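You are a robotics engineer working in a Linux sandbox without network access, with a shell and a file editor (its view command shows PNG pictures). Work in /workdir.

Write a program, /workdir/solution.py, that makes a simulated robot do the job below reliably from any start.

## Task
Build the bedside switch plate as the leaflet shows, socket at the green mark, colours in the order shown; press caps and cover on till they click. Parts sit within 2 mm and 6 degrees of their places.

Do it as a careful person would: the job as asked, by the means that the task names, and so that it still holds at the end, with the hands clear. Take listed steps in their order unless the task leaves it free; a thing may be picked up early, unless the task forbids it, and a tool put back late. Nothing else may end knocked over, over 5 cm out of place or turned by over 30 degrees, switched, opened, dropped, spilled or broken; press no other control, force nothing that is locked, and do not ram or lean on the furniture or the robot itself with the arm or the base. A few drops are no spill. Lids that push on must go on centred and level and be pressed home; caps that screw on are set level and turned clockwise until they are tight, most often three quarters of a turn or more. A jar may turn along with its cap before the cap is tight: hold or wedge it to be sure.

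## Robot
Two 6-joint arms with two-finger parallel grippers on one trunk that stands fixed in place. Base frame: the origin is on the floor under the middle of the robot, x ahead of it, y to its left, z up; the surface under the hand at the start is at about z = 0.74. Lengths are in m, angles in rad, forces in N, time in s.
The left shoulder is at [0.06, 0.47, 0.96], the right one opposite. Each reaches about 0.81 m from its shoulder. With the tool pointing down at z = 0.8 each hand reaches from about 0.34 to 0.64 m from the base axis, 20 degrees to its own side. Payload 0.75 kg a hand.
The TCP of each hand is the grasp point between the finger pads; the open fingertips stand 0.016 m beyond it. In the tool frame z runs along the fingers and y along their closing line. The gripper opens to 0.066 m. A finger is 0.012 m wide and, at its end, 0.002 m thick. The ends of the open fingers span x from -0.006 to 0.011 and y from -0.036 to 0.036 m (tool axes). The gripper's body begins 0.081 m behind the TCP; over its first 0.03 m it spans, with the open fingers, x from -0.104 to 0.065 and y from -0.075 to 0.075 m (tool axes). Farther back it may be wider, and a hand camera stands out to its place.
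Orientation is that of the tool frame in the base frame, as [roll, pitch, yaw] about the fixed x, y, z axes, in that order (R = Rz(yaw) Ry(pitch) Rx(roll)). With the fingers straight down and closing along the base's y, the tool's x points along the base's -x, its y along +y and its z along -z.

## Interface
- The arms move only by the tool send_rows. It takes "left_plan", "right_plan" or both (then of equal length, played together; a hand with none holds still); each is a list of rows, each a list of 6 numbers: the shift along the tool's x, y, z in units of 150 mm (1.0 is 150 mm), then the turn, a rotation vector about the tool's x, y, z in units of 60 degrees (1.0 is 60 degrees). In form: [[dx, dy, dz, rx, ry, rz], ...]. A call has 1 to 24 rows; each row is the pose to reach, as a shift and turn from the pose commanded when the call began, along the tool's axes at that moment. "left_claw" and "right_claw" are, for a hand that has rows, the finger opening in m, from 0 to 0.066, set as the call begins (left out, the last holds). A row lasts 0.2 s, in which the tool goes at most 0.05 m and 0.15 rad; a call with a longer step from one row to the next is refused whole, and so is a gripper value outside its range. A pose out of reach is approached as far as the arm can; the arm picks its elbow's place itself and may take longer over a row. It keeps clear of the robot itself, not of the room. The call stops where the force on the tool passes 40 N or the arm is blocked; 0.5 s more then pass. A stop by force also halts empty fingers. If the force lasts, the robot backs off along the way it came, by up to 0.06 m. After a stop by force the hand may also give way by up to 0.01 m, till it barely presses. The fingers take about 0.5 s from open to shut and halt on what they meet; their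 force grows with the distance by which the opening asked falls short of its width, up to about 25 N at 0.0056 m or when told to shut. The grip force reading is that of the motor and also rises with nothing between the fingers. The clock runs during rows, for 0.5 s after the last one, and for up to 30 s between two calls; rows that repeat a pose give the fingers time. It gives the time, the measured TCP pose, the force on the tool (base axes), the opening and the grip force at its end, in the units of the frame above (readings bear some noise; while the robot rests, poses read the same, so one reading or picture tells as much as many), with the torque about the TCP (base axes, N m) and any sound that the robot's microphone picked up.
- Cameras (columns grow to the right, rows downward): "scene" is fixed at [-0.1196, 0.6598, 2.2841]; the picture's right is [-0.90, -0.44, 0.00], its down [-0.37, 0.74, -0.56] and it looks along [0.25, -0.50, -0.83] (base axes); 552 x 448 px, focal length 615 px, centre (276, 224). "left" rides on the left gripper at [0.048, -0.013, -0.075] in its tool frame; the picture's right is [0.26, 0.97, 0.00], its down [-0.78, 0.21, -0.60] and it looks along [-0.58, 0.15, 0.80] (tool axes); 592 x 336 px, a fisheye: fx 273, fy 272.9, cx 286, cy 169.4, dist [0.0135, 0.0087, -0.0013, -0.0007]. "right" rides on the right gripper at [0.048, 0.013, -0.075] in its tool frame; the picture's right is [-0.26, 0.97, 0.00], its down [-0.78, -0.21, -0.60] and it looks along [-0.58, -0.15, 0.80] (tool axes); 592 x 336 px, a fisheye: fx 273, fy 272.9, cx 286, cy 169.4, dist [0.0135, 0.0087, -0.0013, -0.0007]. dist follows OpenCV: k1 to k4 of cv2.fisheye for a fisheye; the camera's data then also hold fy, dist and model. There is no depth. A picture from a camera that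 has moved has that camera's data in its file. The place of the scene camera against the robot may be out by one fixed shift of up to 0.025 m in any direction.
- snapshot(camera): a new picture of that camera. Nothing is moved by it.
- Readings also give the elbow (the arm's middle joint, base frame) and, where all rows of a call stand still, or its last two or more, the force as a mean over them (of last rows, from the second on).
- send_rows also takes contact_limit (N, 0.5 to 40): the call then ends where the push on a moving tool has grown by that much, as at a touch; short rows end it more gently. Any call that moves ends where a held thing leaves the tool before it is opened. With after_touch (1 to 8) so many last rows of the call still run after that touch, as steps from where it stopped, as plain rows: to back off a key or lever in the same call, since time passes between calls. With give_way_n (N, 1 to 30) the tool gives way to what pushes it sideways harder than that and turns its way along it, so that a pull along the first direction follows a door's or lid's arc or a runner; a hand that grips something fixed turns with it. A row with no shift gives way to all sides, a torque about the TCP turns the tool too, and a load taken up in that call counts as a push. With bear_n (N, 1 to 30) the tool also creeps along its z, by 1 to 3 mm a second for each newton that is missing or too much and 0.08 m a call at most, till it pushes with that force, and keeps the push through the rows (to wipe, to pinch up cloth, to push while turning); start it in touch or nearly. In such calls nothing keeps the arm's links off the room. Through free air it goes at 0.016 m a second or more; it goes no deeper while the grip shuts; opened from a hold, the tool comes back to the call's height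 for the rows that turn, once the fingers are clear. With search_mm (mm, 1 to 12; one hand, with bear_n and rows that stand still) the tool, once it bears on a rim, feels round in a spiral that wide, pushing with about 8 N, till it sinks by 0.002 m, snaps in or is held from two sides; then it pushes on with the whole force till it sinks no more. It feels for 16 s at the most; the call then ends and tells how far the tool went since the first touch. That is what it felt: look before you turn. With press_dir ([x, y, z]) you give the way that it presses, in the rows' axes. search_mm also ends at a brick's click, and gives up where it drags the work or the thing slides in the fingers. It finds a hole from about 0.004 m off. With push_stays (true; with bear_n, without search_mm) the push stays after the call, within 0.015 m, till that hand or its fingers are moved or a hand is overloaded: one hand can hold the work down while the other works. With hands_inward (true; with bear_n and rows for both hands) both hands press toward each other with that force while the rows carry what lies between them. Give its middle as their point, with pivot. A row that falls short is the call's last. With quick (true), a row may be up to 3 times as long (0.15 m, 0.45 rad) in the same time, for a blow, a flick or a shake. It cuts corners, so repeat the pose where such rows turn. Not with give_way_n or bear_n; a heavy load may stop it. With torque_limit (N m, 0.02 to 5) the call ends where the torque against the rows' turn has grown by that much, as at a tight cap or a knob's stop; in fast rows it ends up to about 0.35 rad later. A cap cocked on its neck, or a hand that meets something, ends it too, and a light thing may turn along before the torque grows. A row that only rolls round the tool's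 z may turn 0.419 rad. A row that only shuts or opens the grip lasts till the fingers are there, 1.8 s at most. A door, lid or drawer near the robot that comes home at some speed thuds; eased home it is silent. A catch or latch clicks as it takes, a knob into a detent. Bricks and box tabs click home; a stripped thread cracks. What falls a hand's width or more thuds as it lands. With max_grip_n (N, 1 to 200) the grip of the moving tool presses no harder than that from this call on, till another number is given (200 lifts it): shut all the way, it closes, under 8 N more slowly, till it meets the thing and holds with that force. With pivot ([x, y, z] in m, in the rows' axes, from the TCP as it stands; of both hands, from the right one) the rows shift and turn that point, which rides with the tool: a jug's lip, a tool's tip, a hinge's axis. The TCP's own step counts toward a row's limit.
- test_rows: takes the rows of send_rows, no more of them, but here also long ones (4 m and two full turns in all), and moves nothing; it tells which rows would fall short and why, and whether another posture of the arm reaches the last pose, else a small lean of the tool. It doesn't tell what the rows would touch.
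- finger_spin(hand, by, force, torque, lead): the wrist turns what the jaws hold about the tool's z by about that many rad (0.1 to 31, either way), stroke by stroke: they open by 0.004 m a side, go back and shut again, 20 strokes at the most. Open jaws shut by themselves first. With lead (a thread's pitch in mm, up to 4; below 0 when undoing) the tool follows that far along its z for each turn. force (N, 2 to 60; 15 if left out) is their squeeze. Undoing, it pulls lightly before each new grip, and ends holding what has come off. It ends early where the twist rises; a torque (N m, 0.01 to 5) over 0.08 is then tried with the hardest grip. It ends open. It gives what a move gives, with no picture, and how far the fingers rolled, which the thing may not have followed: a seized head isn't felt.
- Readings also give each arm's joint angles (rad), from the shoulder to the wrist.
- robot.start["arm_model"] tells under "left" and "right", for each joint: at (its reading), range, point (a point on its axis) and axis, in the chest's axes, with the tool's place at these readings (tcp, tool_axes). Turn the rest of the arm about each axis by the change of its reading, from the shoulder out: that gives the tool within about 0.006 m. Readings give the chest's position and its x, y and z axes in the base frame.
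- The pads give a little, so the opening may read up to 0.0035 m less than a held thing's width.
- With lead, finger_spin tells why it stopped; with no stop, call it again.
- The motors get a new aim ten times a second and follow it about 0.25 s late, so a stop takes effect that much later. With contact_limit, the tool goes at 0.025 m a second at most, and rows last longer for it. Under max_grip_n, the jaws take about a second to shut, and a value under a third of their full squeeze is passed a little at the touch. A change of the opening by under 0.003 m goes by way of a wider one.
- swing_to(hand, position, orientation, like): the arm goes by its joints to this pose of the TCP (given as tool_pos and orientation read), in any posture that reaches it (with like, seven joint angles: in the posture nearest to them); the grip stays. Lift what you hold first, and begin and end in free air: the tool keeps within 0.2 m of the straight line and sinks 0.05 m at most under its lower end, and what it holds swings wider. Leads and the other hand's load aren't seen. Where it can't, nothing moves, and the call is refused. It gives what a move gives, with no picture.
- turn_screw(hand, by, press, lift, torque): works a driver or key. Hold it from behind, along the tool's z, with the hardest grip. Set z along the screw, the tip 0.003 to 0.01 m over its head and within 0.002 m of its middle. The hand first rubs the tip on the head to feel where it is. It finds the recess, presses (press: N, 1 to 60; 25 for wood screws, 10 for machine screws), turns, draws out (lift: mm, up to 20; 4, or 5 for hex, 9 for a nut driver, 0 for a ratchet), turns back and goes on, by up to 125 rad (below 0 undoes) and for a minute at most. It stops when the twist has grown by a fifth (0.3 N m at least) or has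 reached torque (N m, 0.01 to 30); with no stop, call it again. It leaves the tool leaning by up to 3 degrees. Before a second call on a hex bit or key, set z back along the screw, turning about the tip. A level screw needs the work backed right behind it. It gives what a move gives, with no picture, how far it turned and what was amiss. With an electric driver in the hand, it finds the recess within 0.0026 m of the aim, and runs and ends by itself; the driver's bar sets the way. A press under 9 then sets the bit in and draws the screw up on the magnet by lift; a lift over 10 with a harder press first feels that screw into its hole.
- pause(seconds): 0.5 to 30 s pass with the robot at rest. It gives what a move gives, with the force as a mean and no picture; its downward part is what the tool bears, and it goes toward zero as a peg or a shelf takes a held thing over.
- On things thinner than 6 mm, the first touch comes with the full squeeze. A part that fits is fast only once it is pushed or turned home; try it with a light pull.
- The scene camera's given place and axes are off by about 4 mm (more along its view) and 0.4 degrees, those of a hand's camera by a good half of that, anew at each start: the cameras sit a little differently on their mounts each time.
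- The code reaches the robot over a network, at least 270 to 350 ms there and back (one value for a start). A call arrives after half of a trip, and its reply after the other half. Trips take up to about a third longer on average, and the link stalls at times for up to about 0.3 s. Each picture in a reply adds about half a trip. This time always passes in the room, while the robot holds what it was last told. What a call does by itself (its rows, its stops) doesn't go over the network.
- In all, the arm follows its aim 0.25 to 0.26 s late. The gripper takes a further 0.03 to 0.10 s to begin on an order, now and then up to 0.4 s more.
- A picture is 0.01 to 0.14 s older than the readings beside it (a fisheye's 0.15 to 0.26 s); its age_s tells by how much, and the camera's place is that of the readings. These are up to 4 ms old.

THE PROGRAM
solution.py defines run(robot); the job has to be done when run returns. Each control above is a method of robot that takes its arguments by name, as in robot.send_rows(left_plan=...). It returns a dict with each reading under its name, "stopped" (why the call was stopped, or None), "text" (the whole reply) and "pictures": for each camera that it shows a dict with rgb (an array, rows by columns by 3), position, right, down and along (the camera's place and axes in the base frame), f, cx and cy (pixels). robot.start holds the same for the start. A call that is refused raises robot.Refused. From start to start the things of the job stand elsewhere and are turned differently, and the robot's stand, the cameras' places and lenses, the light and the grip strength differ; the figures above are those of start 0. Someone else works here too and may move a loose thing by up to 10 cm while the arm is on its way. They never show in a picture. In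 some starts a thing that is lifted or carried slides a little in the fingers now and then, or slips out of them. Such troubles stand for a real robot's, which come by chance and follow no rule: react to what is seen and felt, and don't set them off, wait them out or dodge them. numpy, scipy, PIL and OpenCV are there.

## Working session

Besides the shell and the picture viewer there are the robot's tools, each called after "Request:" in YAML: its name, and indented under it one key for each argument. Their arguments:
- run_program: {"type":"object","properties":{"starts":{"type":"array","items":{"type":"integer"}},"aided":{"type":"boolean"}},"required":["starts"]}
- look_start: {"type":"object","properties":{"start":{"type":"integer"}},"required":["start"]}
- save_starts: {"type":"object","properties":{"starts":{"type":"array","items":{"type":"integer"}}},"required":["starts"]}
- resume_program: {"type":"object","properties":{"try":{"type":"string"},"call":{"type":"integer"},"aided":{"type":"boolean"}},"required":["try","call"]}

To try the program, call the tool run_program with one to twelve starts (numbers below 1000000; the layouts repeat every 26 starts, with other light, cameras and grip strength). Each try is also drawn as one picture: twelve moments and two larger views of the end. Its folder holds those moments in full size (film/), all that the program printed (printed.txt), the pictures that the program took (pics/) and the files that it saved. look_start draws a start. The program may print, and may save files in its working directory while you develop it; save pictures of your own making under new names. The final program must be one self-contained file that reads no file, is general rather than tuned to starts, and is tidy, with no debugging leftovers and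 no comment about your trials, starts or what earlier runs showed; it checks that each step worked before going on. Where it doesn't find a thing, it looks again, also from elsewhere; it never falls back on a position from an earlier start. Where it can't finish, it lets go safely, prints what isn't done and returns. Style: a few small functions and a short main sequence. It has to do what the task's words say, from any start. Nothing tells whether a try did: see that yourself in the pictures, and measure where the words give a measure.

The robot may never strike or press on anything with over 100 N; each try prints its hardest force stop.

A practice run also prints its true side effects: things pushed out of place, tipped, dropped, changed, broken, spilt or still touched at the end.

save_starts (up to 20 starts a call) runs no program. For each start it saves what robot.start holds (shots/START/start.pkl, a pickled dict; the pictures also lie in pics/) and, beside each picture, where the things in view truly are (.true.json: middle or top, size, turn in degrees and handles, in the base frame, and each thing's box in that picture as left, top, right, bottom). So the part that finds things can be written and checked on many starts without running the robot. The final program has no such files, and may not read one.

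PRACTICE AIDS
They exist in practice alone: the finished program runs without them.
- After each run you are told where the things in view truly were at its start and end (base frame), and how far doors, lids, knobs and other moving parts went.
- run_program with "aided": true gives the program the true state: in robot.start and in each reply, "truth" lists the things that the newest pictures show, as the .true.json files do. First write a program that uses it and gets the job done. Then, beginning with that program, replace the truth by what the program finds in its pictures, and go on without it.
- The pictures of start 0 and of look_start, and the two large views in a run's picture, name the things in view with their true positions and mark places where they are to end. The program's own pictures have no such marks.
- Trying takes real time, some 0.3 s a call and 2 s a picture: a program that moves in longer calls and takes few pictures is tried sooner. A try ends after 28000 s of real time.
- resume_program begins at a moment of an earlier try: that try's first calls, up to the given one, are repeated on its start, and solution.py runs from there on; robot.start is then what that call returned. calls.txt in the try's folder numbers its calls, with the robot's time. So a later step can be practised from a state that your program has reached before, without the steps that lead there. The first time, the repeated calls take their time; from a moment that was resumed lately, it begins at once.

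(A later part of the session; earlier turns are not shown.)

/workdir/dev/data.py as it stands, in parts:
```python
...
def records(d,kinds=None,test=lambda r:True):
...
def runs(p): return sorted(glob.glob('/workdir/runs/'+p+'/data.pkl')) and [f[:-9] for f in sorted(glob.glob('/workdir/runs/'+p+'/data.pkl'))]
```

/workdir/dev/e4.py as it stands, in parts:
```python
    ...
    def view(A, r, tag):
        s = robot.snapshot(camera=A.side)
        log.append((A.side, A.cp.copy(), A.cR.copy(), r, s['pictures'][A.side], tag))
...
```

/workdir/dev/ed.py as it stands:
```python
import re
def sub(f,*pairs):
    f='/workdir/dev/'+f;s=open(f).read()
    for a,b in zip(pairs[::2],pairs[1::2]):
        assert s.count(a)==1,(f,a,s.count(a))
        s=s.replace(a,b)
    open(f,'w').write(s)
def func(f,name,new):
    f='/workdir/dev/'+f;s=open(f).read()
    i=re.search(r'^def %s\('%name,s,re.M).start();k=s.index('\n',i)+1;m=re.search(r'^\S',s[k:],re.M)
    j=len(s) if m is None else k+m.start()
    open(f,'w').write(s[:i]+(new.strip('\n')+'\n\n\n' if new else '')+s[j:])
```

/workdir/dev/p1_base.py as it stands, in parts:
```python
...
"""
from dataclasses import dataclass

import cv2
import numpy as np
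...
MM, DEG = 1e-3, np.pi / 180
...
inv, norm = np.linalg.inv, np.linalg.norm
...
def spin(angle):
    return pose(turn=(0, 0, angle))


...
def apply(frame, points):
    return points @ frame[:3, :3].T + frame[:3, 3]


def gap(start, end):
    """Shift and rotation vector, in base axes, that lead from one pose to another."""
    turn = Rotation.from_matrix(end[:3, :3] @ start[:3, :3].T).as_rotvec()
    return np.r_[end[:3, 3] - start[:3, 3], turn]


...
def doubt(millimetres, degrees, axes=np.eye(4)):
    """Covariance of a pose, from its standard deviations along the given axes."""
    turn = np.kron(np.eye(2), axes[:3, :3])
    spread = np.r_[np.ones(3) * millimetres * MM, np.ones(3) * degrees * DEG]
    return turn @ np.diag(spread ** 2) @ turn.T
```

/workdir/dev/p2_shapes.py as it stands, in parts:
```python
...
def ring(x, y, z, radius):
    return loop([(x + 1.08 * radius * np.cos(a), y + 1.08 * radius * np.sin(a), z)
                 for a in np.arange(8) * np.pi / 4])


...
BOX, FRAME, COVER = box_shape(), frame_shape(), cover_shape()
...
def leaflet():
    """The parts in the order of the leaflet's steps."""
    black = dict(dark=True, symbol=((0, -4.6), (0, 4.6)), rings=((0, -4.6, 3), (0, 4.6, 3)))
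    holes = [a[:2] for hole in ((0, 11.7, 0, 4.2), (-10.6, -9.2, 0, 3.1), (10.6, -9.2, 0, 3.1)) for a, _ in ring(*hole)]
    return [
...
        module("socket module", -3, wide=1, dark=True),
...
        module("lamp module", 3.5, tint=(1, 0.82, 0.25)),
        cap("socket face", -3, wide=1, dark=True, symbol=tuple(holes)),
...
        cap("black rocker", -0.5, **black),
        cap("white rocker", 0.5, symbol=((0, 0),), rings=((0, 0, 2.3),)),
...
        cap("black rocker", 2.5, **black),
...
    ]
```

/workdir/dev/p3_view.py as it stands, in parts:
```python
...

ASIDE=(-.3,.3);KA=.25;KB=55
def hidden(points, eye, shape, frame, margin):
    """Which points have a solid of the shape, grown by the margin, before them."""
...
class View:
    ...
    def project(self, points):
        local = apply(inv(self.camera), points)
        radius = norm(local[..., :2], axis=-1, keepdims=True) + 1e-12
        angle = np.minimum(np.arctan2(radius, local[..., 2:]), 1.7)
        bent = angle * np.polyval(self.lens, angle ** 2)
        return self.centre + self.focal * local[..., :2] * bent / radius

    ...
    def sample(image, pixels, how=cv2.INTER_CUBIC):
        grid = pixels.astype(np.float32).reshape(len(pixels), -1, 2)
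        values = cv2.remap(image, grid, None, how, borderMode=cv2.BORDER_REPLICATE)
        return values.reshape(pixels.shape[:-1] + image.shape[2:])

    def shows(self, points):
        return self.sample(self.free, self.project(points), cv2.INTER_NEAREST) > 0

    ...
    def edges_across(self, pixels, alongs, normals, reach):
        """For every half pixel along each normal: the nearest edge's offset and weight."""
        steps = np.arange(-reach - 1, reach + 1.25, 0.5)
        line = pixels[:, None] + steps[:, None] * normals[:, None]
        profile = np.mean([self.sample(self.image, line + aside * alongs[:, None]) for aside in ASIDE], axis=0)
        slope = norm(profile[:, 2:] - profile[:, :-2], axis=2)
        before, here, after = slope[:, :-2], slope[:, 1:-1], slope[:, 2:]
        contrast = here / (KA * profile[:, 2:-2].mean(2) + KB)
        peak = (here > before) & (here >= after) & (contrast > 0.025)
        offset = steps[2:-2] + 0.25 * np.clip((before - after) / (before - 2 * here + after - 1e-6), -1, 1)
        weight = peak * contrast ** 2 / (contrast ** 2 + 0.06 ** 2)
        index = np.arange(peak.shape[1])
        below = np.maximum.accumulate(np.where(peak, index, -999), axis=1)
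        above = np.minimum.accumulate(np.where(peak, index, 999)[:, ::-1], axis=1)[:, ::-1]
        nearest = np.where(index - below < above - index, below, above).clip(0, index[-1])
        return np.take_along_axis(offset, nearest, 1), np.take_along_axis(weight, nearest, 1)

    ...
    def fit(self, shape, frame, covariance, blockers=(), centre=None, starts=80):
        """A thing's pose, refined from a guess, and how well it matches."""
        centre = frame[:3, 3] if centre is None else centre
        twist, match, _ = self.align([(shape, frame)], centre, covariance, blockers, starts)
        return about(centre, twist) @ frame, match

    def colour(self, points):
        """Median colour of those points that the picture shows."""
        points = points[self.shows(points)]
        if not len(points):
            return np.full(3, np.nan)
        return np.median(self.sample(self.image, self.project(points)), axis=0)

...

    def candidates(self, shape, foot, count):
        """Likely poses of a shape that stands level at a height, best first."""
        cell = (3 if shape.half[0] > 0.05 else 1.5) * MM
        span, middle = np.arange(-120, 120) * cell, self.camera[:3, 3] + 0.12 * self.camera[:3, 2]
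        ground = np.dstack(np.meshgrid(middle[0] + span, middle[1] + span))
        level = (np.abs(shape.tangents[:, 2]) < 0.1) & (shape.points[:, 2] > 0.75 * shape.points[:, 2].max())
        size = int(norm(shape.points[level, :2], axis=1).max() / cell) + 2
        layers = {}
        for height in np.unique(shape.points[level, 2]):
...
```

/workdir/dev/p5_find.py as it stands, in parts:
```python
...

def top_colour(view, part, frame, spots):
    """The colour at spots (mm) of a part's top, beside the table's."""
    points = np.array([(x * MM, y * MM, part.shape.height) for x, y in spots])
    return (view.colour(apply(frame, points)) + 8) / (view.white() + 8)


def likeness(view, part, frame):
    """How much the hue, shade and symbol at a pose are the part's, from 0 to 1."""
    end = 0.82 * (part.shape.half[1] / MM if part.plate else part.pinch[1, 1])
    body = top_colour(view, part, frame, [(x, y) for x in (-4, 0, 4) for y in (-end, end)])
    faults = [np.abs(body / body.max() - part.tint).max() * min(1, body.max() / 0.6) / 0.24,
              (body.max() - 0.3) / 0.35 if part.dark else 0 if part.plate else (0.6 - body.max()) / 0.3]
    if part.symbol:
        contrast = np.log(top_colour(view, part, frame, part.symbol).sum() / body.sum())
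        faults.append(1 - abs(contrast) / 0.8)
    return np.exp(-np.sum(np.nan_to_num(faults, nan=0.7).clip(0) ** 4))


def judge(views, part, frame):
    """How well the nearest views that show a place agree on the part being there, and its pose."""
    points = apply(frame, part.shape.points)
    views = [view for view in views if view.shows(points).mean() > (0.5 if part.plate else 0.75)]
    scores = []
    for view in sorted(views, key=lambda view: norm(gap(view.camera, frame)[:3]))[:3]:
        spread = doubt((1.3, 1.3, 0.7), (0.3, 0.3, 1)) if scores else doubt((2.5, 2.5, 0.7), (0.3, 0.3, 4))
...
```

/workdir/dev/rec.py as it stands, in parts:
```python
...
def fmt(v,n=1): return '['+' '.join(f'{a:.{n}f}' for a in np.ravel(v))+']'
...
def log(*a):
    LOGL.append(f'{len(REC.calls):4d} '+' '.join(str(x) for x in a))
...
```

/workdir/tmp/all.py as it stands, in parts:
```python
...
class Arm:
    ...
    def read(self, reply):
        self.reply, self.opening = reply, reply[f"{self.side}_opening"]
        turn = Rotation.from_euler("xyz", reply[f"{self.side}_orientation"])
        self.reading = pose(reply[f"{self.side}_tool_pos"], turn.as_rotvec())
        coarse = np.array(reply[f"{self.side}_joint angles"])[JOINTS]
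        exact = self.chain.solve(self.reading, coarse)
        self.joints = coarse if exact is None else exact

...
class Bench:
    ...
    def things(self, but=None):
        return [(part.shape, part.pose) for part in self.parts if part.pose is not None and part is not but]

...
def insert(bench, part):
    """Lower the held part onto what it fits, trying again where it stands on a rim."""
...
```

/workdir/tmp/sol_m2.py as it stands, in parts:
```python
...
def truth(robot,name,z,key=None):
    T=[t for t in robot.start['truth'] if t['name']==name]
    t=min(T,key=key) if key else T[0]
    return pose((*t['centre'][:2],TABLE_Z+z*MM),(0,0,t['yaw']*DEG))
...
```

```bash
cd /workdir && cat > tmp/e.py <<'E'
import sys;sys.path.insert(0,'dev')
from ed import *
sub('p3_view.py','ASIDE=(-.3,.3);KA=.25;KB=55\n','','in ASIDE]','in range(-2, 3)]','KA * profile[:, 2:-2].mean(2) + KB','0.38 * profile[:, 2:-2].mean(2) + 22')
s=open('dev/p3_view.py').read();i=s.index('    def colour');j=s.index('    def candidates')
open('dev/p3_view.py','w').write(s[:i]+'''    @cached_property
    def white(self):
        """The colour of the lit table."""
        pixels = self.image[::4, ::4][self.free[::4, ::4] > 0]
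        order = np.argsort(pixels.sum(1))
        return pixels[order[int(0.7 * len(order)):int(0.9 * len(order))]].mean(0)

    def colours(self, points):
        """The colours at those points that the picture shows, beside the table's."""
        return (self.sample(self.image, self.project(points))[self.shows(points)] + 4) / (self.white + 4)

'''+s[j:])
sub('p1_base.py','from dataclasses import dataclass\n','from dataclasses import dataclass\nfrom functools import cached_property\n')
sub('p2_shapes.py','''    holes = [a[:2] for hole in ((0, 11.7, 0, 4.2), (-10.6, -9.2, 0, 3.1), (10.6, -9.2, 0, 3.1)) for a, _ in ring(*hole)]
''','''    holes = [(x, y, radius + rim) for x, y, radius in ((0, 11.7, 3.4), (-10.6, -9.2, 2.3), (10.6, -9.2, 2.3))
             for rim in (0, 1.5)]
''','dark=True, symbol=tuple(holes))','dark=True, rings=holes)')
func('p5_find.py','top_colour','')
func('p5_find.py','likeness','''
def likeness(view, part, frame):
    """How much the hue, shade and symbol at a pose are the part's, from 0 to 1."""
    middle = np.array([0, 0, part.shape.height / 2])
    inside = view.colours(apply(frame, middle + 0.8 * (part.shape.points - middle)))
    if part.plate or len(inside) < 20:
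        return 1
    least_glare = np.argsort(inside.min(1))[len(inside) // 6:len(inside) // 3]
    body = inside[least_glare].mean(0)
    faults = [np.abs(body / body.max() - part.tint).max() * min(1, body.max() / 0.35) / 0.27,
              (body.max() - 0.15) / 0.2 if part.dark else (0.45 - body.max()) / 0.25]
    if part.symbol:
        spots = view.colours(apply(frame, np.array([(x * MM, y * MM, part.shape.height) for x, y in part.symbol])))
        faults += list(1 - np.abs(np.log(spots.sum(1) / body.sum())) / 0.8)
    FEAT[:]=np.r_[body/body.max(),body.max(),max(faults[2:],default=0)]
    return np.exp(-np.sum(np.clip(faults, 0, None) ** 4))
FEAT=np.zeros(5)
''')
E
python3 tmp/e.py; dev/build.sh m3; cat > tmp/a1.py <<'E'
import sys;sys.path.insert(0,'dev')
from data import *
out={};ori={}
for d in runs('013*'):
    for r in records(d,['locate','survey']):
      v=r.view
      if r.kind=='locate':
        if r.truth is None or norm(gap(r.truth,r.prior)[:3])>.015: continue
        L=[(r.part,r.truth)]
        if 'socket' in r.part.name and r.args[0]>2:
            m=[v.fit(r.part.shape,r.truth@spin(k*np.pi/2),doubt((2,2,.8),(.3,.3,2)),r.bench.things(but=r.part))[1] for k in range(4)]
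            ori.setdefault(r.part.name,[]).append('%d/%d'%(m[0]*100,100*max(m[1:] if r.part.clicks else m[1:2])))
      else: L=[([p for p in r.parts if p.name==n][0],a) for n,a in r.all if a[2,3]<.745 and v.shows(apply(a,FRAME.points*.2)).mean()>.9 and norm(gap(v.camera,a)[:2])<.22 and r.call<45]
      for p,a in L:
        g,m=v.fit(p.shape,a,doubt((2,2,.8),(.3,.3,2)),starts=30);l=likeness(v,p,g)
        if not p.plate: out.setdefault((p.name,r.kind[0]),[]).append(np.r_[FEAT,m,l])
for k,a in sorted(out.items()): print(*k,len(a),*[fmt(np.nanpercentile(a,q,axis=0)*100,0) for q in (0,50,100)])
for k,a in ori.items(): print(k,*a)
E
python3 tmp/a1.py
```

```text
1089 solution.py
black rocker l 28 [80 85 43 4 -256 61 94] [100 91 53 7 -178 69 98] [100 100 100 19 -134 76 100]
black rocker s 29 [79 93 58 11 -216 62 1] [98 99 92 19 -153 78 99] [100 100 100 44 -48 95 100]
blue rocker l 15 [8 47 100 27 0 68 77] [13 51 100 35 0 87 93] [23 54 100 78 0 92 100]
blue rocker s 19 [11 49 100 32 0 73 92] [14 51 100 52 0 87 99] [16 53 100 94 0 94 100]
lamp module l 32 [100 74 6 28 0 65 76] [100 76 7 40 0 74 81] [100 78 9 54 0 84 87]
lamp module s 13 [100 76 7 39 0 65 82] [100 78 11 57 0 77 92] [100 79 17 67 0 89 99]
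orange lens l 18 [100 49 4 50 0 85 100] [100 51 5 57 0 88 100] [100 52 6 78 0 93 100]
orange lens s 17 [100 50 4 61 0 68 100] [100 52 6 101 0 85 100] [100 54 8 132 0 96 100]
red rocker l 21 [100 14 6 35 0 47 96] [100 19 9 42 0 65 99] [100 30 22 83 0 70 100]
red rocker s 15 [100 19 9 44 0 58 100] [100 22 11 63 0 77 100] [100 24 15 89 0 86 100]
socket face l 16 [76 88 51 4 0 66 93] [100 97 70 5 0 73 100] [100 100 100 14 0 87 100]
socket face s 13 [72 90 47 6 0 67 90] [100 99 74 10 0 75 99] [100 100 100 17 0 82 100]
socket module l 38 [69 90 46 4 0 55 93] [96 100 68 5 0 67 100] [100 100 100 13 0 83 100]
socket module s 15 [84 93 59 5 0 60 97] [98 100 71 10 0 75 100] [100 100 100 19 0 90 100]
switch module l 138 [100 89 38 14 0 49 2] [100 92 52 28 0 72 32] [100 100 80 54 0 83 100]
switch module s 79 [100 91 53 25 0 49 34] [100 96 83 59 0 71 100] [100 98 90 94 0 87 100]
white rocker l 14 [99 97 75 29 -226 81 49] [100 98 87 40 -151 86 93] [100 100 100 83 91 93 100]
white rocker s 16 [99 97 85 39 -268 69 91] [100 99 93 59 -134 84 100] [100 100 100 125 -46 94 100]
socket module 83/57 69/52 75/47 66/52 75/47 63/49 59/50 69/50 71/51 65/40 68/52 78/52 69/48 79/46 62/50 72/56 62/51 74/52 73/52
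socket face 79/66 87/64 74/61 72/63 73/60 72/60 72/62 71/56
```

```bash
cd /workdir; ls; ls dev tmp | head -100; wc -l dev/*.py; cat dev/build.sh
```

```text
__pycache__
dev
pics
runs
shots
solution.py
start0
tmp
dev:
build.sh
bundle.py
data.py
dbg.py
e1.py
e2.py
e3.py
e4.py
e5.py
ed.py
hooks.py
kin.py
lib0.py
m1.py
m2.py
m3.py
p1_base.py
p2_shapes.py
p3_view.py
p4_arm.py
p5_find.py
p6_job.py
rec.py
replay.py
vis0.py

tmp:
A0.pkl
A26.pkl
a1.py
a2.py
a3.py
a4.py
all.py
an.py
b.png
b1.py
c1.py
cams0.pkl
cams26.pkl
cams52.pkl
crop.py
ctl.py
d1.py
d2.py
d3.py
d4.py
d5.py
d6.py
d7.py
d8.py
dry.py
ds.py
e.py
f1.py
g1.py
g2.py
g3.py
lay.py
mont.py
o1
r1.py
s.py
sol_011.py
sol_012.py
sol_013.py
sol_m1.py
sol_m2.py
sv.py
sv2.py
sv_012_start0.pkl
sv_012_start14.pkl
sv_012_start3.pkl
sv_012_start9.pkl
t1.py
t2.py
t3.py
t4.py
t5.py
t6.py
t7.py
t8.py
t9.py
v.sh
   30 dev/bundle.py
   29 dev/data.py
   22 dev/dbg.py
   27 dev/e1.py
   29 dev/e2.py
   39 dev/e3.py
   25 dev/e4.py
   41 dev/e5.py
   12 dev/ed.py
   44 dev/hooks.py
   23 dev/kin.py
   38 dev/lib0.py
   28 dev/m1.py
   81 dev/m2.py
   15 dev/m3.py
   85 dev/p1_base.py
  152 dev/p2_shapes.py
  170 dev/p3_view.py
  200 dev/p4_arm.py
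   70 dev/p5_find.py
  301 dev/p6_job.py
   51 dev/rec.py
   52 dev/replay.py
  100 dev/vis0.py
 1664 total
#!/bin/bash
# build.sh final | build.sh NAME (dev main dev/NAME.py)
cd /workdir
cat dev/p[1-9]_*.py > tmp/all.py
if [ "$1" = final ]; then cp tmp/all.py solution.py; else cat tmp/all.py dev/rec.py dev/hooks.py dev/$1.py > solution.py; echo "run=recorded(run)" >> solution.py; fi
python3 -m py_compile solution.py && wc -l solution.py
```

```bash
cd /workdir; cat dev/p1_base.py dev/p2_shapes.py dev/p3_view.py
```

```text
"""Builds the bedside switch plate: grid frame, modules, caps and cover.

Every thing is a wire model that is fitted to the edges in the hand cameras'
pictures. The back box is the landmark on which both arms calibrate themselves.
The right hand assembles; the left one brings it the modules it cannot reach.
"""
from dataclasses import dataclass
from functools import cached_property

import cv2
import numpy as np
from scipy.spatial.transform import Rotation

MM, DEG = 1e-3, np.pi / 180
TABLE_Z = 0.74
inv, norm = np.linalg.inv, np.linalg.norm


class Trouble(Exception):
    """A step did not work out."""


# ---------------------------------------------------------------- poses (4 x 4)

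def pose(position=(0, 0, 0), turn=(0, 0, 0)):
    result = np.eye(4)
    result[:3, :3] = Rotation.from_rotvec(turn).as_matrix()
    result[:3, 3] = position
    return result


def placed(position, axes):
    return pose(position, Rotation.from_matrix(np.transpose(axes)).as_rotvec())


def shift(x=0.0, y=0.0, z=0.0):
    """A translation given in millimetres."""
    return pose(np.array([x, y, z]) * MM)


def raised(frame, millimetres):
    return shift(z=millimetres) @ frame


def spin(angle):
    return pose(turn=(0, 0, angle))


def yaw_of(frame):
    return np.arctan2(frame[1, 0], frame[0, 0])


def apply(frame, points):
    return points @ frame[:3, :3].T + frame[:3, 3]


def gap(start, end):
    """Shift and rotation vector, in base axes, that lead from one pose to another."""
    turn = Rotation.from_matrix(end[:3, :3] @ start[:3, :3].T).as_rotvec()
    return np.r_[end[:3, 3] - start[:3, 3], turn]


def about(centre, twist):
    """The motion that turns about a point and then shifts."""
    return pose(centre + twist[:3], twist[3:]) @ pose(-centre)


def nudged(frame, twist):
    return about(frame[:3, 3], twist) @ frame


def between(start, end, step, turn_step):
    """Poses on the straight way to end, no farther apart than the given steps."""
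    twist = gap(start, end)
    count = int(max(norm(twist[:3]) / step, norm(twist[3:]) / turn_step)) + 1
    return [nudged(start, twist * i / count) for i in range(1, count + 1)]


def doubt(millimetres, degrees, axes=np.eye(4)):
    """Covariance of a pose, from its standard deviations along the given axes."""
    turn = np.kron(np.eye(2), axes[:3, :3])
    spread = np.r_[np.ones(3) * millimetres * MM, np.ones(3) * degrees * DEG]
    return turn @ np.diag(spread ** 2) @ turn.T


# ---------------------------------------------------------------- the parts
# Sizes are in mm. A part's origin is the middle of its underside; x runs along
# the row of modules, away from the socket, and y away from the green mark.

def block(half_x, half_y, bottom, top, x=0.0, y=0.0):
    return np.array([[x - half_x, x + half_x], [y - half_y, y + half_y], [bottom, top]])


def loop(corners):
    return list(zip(corners, np.roll(corners, -1, axis=0)))


def outline(solid, level=1):
    """The edges round a block's top (level 1) or underside (level 0)."""
    x, y, z = solid
    return loop([(x[i], y[j], z[level]) for i, j in ((0, 0), (1, 0), (1, 1), (0, 1))])


def wire(solid):
    low, high = outline(solid, 0), outline(solid, 1)
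    return low + high + [(a[0], b[0]) for a, b in zip(low, high)]


def ring(x, y, z, radius):
    return loop([(x + 1.08 * radius * np.cos(a), y + 1.08 * radius * np.sin(a), z)
                 for a in np.arange(8) * np.pi / 4])


class Shape:
    """Blocks that hide what lies behind them, and points along the edges that show."""

    def __init__(self, solids, lines, step=2.0):
        self.solids = np.array(solids).reshape(-1, 3, 2) * MM
        points, tangents = [], []
        for a, b in np.array(lines, float):
            count = max(1, round(norm(b - a) / step))
            points += [a + (b - a) * (i + 0.5) / count for i in range(count)]
            tangents += [(b - a) / norm(b - a)] * count
        self.points, self.tangents = np.array(points) * MM, np.array(tangents)
        self.half = self.solids[:, :2, 1].max(0, initial=0)
        self.height = self.solids[:, 2, 1].max(initial=0)


PITCH = 22.2
BOX_TOP, FRAME_TOP, FLANGE_FOOT, FLANGE_TOP, CAP_TOP, REST_TOP = 52.0, 5.0, 24.5, 26.5, 12.0, 12.0
GREEN_MARK = block(23.8, 7, 12, 14, -67.5, -53.6)


def box_shape():
    body, board = block(113.9, 39.1, 12, BOX_TOP), block(136, 62.1, 0, 12)
    lines = wire(body) + outline(board) + outline(GREEN_MARK) + outline(block(94.9, 36.3, 0, BOX_TOP))
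    for x in (-126, 126):
        lines += ring(x, -52.1, 13.4, 4.1) + ring(x, 52.1, 13.4, 4.1)
    return Shape([body, board], lines, 3.0)


def frame_shape():
    plate = block(115, 40, 0, FRAME_TOP)
    lines = outline(plate) + ring(-104, 0, FRAME_TOP, 2.5) + ring(104, 0, FRAME_TOP, 2.5)
    ribs = np.array([-4, -2, -1, 0, 1, 2, 3, 4]) * PITCH
    for a, b in zip(ribs, ribs[1:]):
        lines += outline(block((b - a) / 2 - 0.9, 20.5, 0, FRAME_TOP, (a + b) / 2))
    return Shape([plate], lines, 3.0)


def module_shape(extra):
    body = block(9.6 + extra, 19.8, 0.8, FLANGE_FOOT)
    flange = block(10.9 + extra, 22.05, FLANGE_FOOT, FLANGE_TOP)
    boss = block(6.9 + extra, 14.85, FLANGE_TOP, 34.2)
    return Shape([body, flange, boss], wire(body) + outline(flange) + wire(boss))


def cap_shape(extra, spots=()):
    body = block(10.4 + extra, 21.8, 0, CAP_TOP)
    marks = [line for x, y, radius in spots for line in ring(x, y, CAP_TOP, radius)]
    return Shape([body], wire(body) + marks)


def cover_shape():
    rails = [block(120, 10.8, 0, 10, 0, y) for y in (-34.2, 34.2)]
    ends = [block(15.3, 45, 0, 10, x) for x in (-104.7, 104.7)]
    return Shape(rails + ends, outline(block(120, 44.9, 0, 10)) + outline(block(89.7, 23.3, 0, 10)), 3.0)


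def finger_corners(opening, side):
    """Corners of a finger's outline as its camera sees it, in tool axes (mm)."""
    corners = np.array([(-22.4, 5.55, -40), (-2.05, -0.05, 16.6), (7.55, -0.05, 16.6),
                        (7.55, 2.6, 16.6), (15.05, 18, -20)])
    return (corners + (0, opening / MM / 2, 0)) * (1, side, 1)


def fingers_shape(opening):
    fingers = [finger_corners(opening, side) for side in (-1, 1)]
    return Shape([], [corners[i:i + 2] for corners in fingers for i in (0, 1, 3)], 1.0)


BOX, FRAME, COVER = box_shape(), frame_shape(), cover_shape()
REST = [(Shape([bar], wire(bar)), shift(x, 0, -REST_TOP))
        for x, bar in ((-94, block(6, 50, 0, REST_TOP)), (0, block(94, 6, 0, REST_TOP)), (94, block(6, 50, 0, REST_TOP)))]


@dataclass(eq=False)
class Part:
    name: str
    shape: Shape
    seat: np.ndarray          # its place, from the box
    entry: float              # mm over its place where it meets what it fits on
    pinch: np.ndarray         # the block that the fingers grip
    tint: tuple = (1, 1, 1)   # its hue beside the table's
    dark: bool = False
    symbol: tuple = ()        # spots (x, y) on its top that stand out from it
    clicks: bool = False
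    pose: np.ndarray = None
    seated: bool = False

    @property
    def plate(self):
        return self.shape in (FRAME, COVER)


def module(name, slot, wide=0, **looks):
    extra = wide * PITCH / 2
    return Part(name, module_shape(extra), shift(slot * PITCH, 0, BOX_TOP + FRAME_TOP - FLANGE_FOOT),
                FLANGE_FOOT, block(7 + extra, 15, FLANGE_TOP + 0.5, 34), **looks)


def cap(name, slot, wide=0, rings=(), **looks):
    extra, foot = wide * PITCH / 2, BOX_TOP + FRAME_TOP + FLANGE_TOP - FLANGE_FOOT
    return Part(name, cap_shape(extra, rings), shift(slot * PITCH, 0, foot),
                8, block(10.4 + extra, 21.8, 3, CAP_TOP), clicks=True, **looks)


def leaflet():
    """The parts in the order of the leaflet's steps."""
    black = dict(dark=True, symbol=((0, -4.6), (0, 4.6)), rings=((0, -4.6, 3), (0, 4.6, 3)))
    holes = [(x, y, radius + rim) for x, y, radius in ((0, 11.7, 3.4), (-10.6, -9.2, 2.3), (10.6, -9.2, 2.3))
             for rim in (0, 1.5)]
    return [
        Part("grid frame", FRAME, shift(z=BOX_TOP), 7, block(PITCH + 0.9, 20, -1, FRAME_TOP), (0.91, 0.94, 1)),
        module("socket module", -3, wide=1, dark=True),
        *[module("switch module", slot - 1.5, tint=(1, 0.96, 0.85)) for slot in range(5)],
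        module("lamp module", 3.5, tint=(1, 0.82, 0.25)),
        cap("socket face", -3, wide=1, dark=True, rings=holes),
        cap("red rocker", -1.5, tint=(1, 0.26, 0.15), rings=((0, 0, 4.3), (0, 0, 6.6))),
        cap("black rocker", -0.5, **black),
        cap("white rocker", 0.5, symbol=((0, 0),), rings=((0, 0, 2.3),)),
        cap("blue rocker", 1.5, tint=(0.21, 0.55, 1)),
        cap("black rocker", 2.5, **black),
        cap("orange lens", 3.5, tint=(1, 0.55, 0.09)),
        Part("cover plate", COVER, shift(z=BOX_TOP + FRAME_TOP), 14, block(20, 10.8, 5, 10, 0, -34.2), clicks=True),
    ]

# ---------------------------------------------------------------- seeing

def hidden(points, eye, shape, frame, margin):
    """Which points have a solid of the shape, grown by the margin, before them."""
    back = inv(frame)
    start = apply(back, points)[:, None]
    way = apply(back, eye) - start + 1e-12
    low = (shape.solids[:, :, 0] - margin - start) / way
    high = (shape.solids[:, :, 1] + margin - start) / way
    return (np.minimum(low, high).max(2).clip(0) < np.maximum(low, high).min(2)).any(1)


class View:
    """One picture of a hand camera, with the camera's pose."""

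    def __init__(self, picture, camera):
        self.camera = camera
        self.image = cv2.GaussianBlur(picture["rgb"].astype(np.float32), (0, 0), 0.7)
        self.focal = np.array([picture["f"], picture["fy"]])
        self.centre = np.array([picture["cx"], picture["cy"]]) - 0.5
        self.lens = np.r_[picture["dist"][::-1], 1.0]
        self.free = np.zeros(self.image.shape[:2], np.float32)
        cv2.circle(self.free, tuple(self.centre.astype(int)), int(1.07 * picture["f"]), 1, -1)
        self.free[:3] = self.free[-3:] = self.free[:, :3] = self.free[:, -3:] = 0

    def project(self, points):
        local = apply(inv(self.camera), points)
        radius = norm(local[..., :2], axis=-1, keepdims=True) + 1e-12
        angle = np.minimum(np.arctan2(radius, local[..., 2:]), 1.7)
        bent = angle * np.polyval(self.lens, angle ** 2)
        return self.centre + self.focal * local[..., :2] * bent / radius

    @staticmethod
    def sample(image, pixels, how=cv2.INTER_CUBIC):
        grid = pixels.astype(np.float32).reshape(len(pixels), -1, 2)
        values = cv2.remap(image, grid, None, how, borderMode=cv2.BORDER_REPLICATE)
        return values.reshape(pixels.shape[:-1] + image.shape[2:])

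    def shows(self, points):
        return self.sample(self.free, self.project(points), cv2.INTER_NEAREST) > 0

    def mask_fingers(self, tool, opening):
        for side in (-1, 1):
            outward = np.array([0, opening / MM / 2, 0])
            root = (np.array([(-33, 8, -70), (-25, 38, -70), (19, 27, -40)]) + outward) * (1, side, 1)
            knuckle = np.array([(x, y, z) for y in (13, 40) for x, z in
                                ((-30, -75), (14, -36), (22, -38), (27, -45), (26, -56), (5, -72))])
            for corners in (np.vstack([finger_corners(opening, side), root]),
                            (knuckle + outward) * (1, side, 1)):
                cloud = np.linspace(corners[:, None], corners[None], 5).reshape(-1, 3)
                hull = cv2.convexHull(self.project(apply(tool, cloud * MM)).round().astype(np.int32))
                cv2.fillConvexPoly(self.free, hull, 0)
                cv2.polylines(self.free, [hull], True, 0, 5)

    def visible(self, things, blockers=()):
        """Edge points and directions of the (shape, pose) pairs that nothing hides."""
        points = np.vstack([apply(frame, shape.points) for shape, frame in things])
        tangents = np.vstack([shape.tangents @ frame[:3, :3].T for shape, frame in things])
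        seen = self.shows(points)
        for group, margin in ((things, -0.1 * MM), (blockers, 1.5 * MM)):
            for shape, frame in group:
                seen[seen] = ~hidden(points[seen], self.camera[:3, 3], shape, frame, margin)
        return points[seen], tangents[seen]

    def edges_across(self, pixels, alongs, normals, reach):
        """For every half pixel along each normal: the nearest edge's offset and weight."""
        steps = np.arange(-reach - 1, reach + 1.25, 0.5)
        line = pixels[:, None] + steps[:, None] * normals[:, None]
        profile = np.mean([self.sample(self.image, line + aside * alongs[:, None]) for aside in range(-2, 3)], axis=0)
        slope = norm(profile[:, 2:] - profile[:, :-2], axis=2)
        before, here, after = slope[:, :-2], slope[:, 1:-1], slope[:, 2:]
        contrast = here / (0.38 * profile[:, 2:-2].mean(2) + 22)
        peak = (here > before) & (here >= after) & (contrast > 0.025)
        offset = steps[2:-2] + 0.25 * np.clip((before - after) / (before - 2 * here + after - 1e-6), -1, 1)
        weight = peak * contrast ** 2 / (contrast ** 2 + 0.06 ** 2)
        index = np.arange(peak.shape[1])
        below = np.maximum.accumulate(np.where(peak, index, -999), axis=1)
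        above = np.minimum.accumulate(np.where(peak, index, 999)[:, ::-1], axis=1)[:, ::-1]
        nearest = np.where(index - below < above - index, below, above).clip(0, index[-1])
        return np.take_along_axis(offset, nearest, 1), np.take_along_axis(weight, nearest, 1)

    def align(self, things, centre, covariance, blockers=(), starts=80):
        """The motion about centre that lays the things' edges on the picture's.

        Returns it as a twist, with the share of edges that match and the
        information matrix of the fit.
        """
        twist, prior = np.zeros(6), inv(covariance)
        scatter = np.random.default_rng(0).normal(size=(starts, 6)) @ np.linalg.cholesky(covariance).T
        scatter[0] = 0
        for guesses, widths in ((scatter, (4, 3, 2, 1.5, 1, 1, 0.7)),
                                (scatter[:starts // 4 + 1] * 0.2, (2, 1.5, 1, 0.7, 0.7)),
                                (scatter[:1] * 0, (0.7, 0.7, 0.7))):
            motion = about(centre, twist)
            points, tangents = self.visible([(shape, motion @ frame) for shape, frame in things], blockers)
            if len(points) < 20:
                return np.zeros(6), 0.0, np.zeros((6, 6))
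            pixels = self.project(points)
            flow = np.stack([self.project(points + d * 1e-5) - pixels for d in np.eye(3)], 2) / 1e-5
            alongs = np.einsum("nij,nj->ni", flow, tangents) * MM
            normals = alongs[:, ::-1] * (1, -1) / norm(alongs, axis=1, keepdims=True)
            push = np.einsum("ni,nij->nj", normals, flow)
            jacobian = np.hstack([push, np.cross(points - centre - twist[:3], push)])
            squares = (jacobian[:, :, None] * jacobian[:, None]).reshape(-1, 36)
            reach = int(min(60, np.abs(guesses @ jacobian.T).max() + 5))
            offsets, weights = self.edges_across(pixels, alongs, normals, reach)
            rows = np.arange(len(points))
            for width in widths:
                moved = guesses @ jacobian.T
                columns = (2 * (moved + reach)).round().astype(int).clip(0, 4 * reach)
                miss = offsets[rows, columns] - moved
                trust = weights[rows, columns] * np.exp(-0.5 * (miss / width) ** 2)
                information = (trust @ squares).reshape(-1, 6, 6)
                pull = (trust * miss) @ jacobian - (twist + guesses) @ prior
                guesses = guesses + np.linalg.solve(information + prior, pull[..., None])[..., 0]
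            total = twist + guesses
            best = np.argmax(trust.sum(1) - 0.5 * ((total @ prior) * total).sum(1))
            twist = total[best]
        return twist, trust[best].mean(), information[best]

    def fit(self, shape, frame, covariance, blockers=(), centre=None, starts=80):
        """A thing's pose, refined from a guess, and how well it matches."""
        centre = frame[:3, 3] if centre is None else centre
        twist, match, _ = self.align([(shape, frame)], centre, covariance, blockers, starts)
        return about(centre, twist) @ frame, match

    @cached_property
    def white(self):
        """The colour of the lit table."""
        pixels = self.image[::4, ::4][self.free[::4, ::4] > 0]
        order = np.argsort(pixels.sum(1))
        return pixels[order[int(0.7 * len(order)):int(0.9 * len(order))]].mean(0)

    def colours(self, points):
        """The colours at those points that the picture shows, beside the table's."""
        return (self.sample(self.image, self.project(points))[self.shows(points)] + 4) / (self.white + 4)

    def candidates(self, shape, foot, count):
        """Likely poses of a shape that stands level at a height, best first."""
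        cell = (3 if shape.half[0] > 0.05 else 1.5) * MM
        span, middle = np.arange(-120, 120) * cell, self.camera[:3, 3] + 0.12 * self.camera[:3, 2]
        ground = np.dstack(np.meshgrid(middle[0] + span, middle[1] + span))
        level = (np.abs(shape.tangents[:, 2]) < 0.1) & (shape.points[:, 2] > 0.75 * shape.points[:, 2].max())
        size = int(norm(shape.points[level, :2], axis=1).max() / cell) + 2
        layers = {}
        for height in np.unique(shape.points[level, 2]):
            plane = np.dstack([ground, np.full(ground.shape[:2], foot + height)])
            flat = self.sample(self.image, self.project(plane))
            dy, dx = np.gradient(flat, axis=(0, 1)) / (0.25 * flat.mean(2, keepdims=True) + 55)
            grain = ((dx + 1j * dy) ** 2).sum(2)
            grain *= self.shows(plane) / (np.abs(grain) + 0.06 ** 2)
            layers[height] = [cv2.GaussianBlur(part.astype(np.float32), (0, 0), 0.8)
                              for part in (grain.real, grain.imag)]
        yaws = np.arange(-np.pi, 0, 2.2 / size)
        scores = np.zeros((len(yaws),) + ground.shape[:2], np.float32)
        for score, yaw in zip(scores, yaws):
            for height, layer in layers.items():
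                chosen = level & (shape.points[:, 2] == height)
                x, y, _ = (apply(spin(yaw), shape.points[chosen]) / cell).round().astype(int).T + size
                expected = -(apply(spin(yaw), shape.tangents[chosen]) @ (1, 1j, 0)) ** 2
                for part, values in zip(layer, (expected.real, expected.imag)):
                    kernel = np.zeros((2 * size + 1,) * 2, np.float32)
                    np.add.at(kernel, (y, x), values / level.sum())
                    score += cv2.filter2D(part, -1, kernel, borderType=cv2.BORDER_CONSTANT)
        top = scores.max(0)
        peaks = np.argwhere((top == cv2.dilate(top, np.ones((9, 9)))) & (top > 0.08))
        peaks = sorted(map(tuple, peaks), key=lambda at: -top[at])[:count]
        return [pose((*ground[at], foot), (0, 0, yaws[scores[:, at[0], at[1]].argmax()])) for at in peaks]
```

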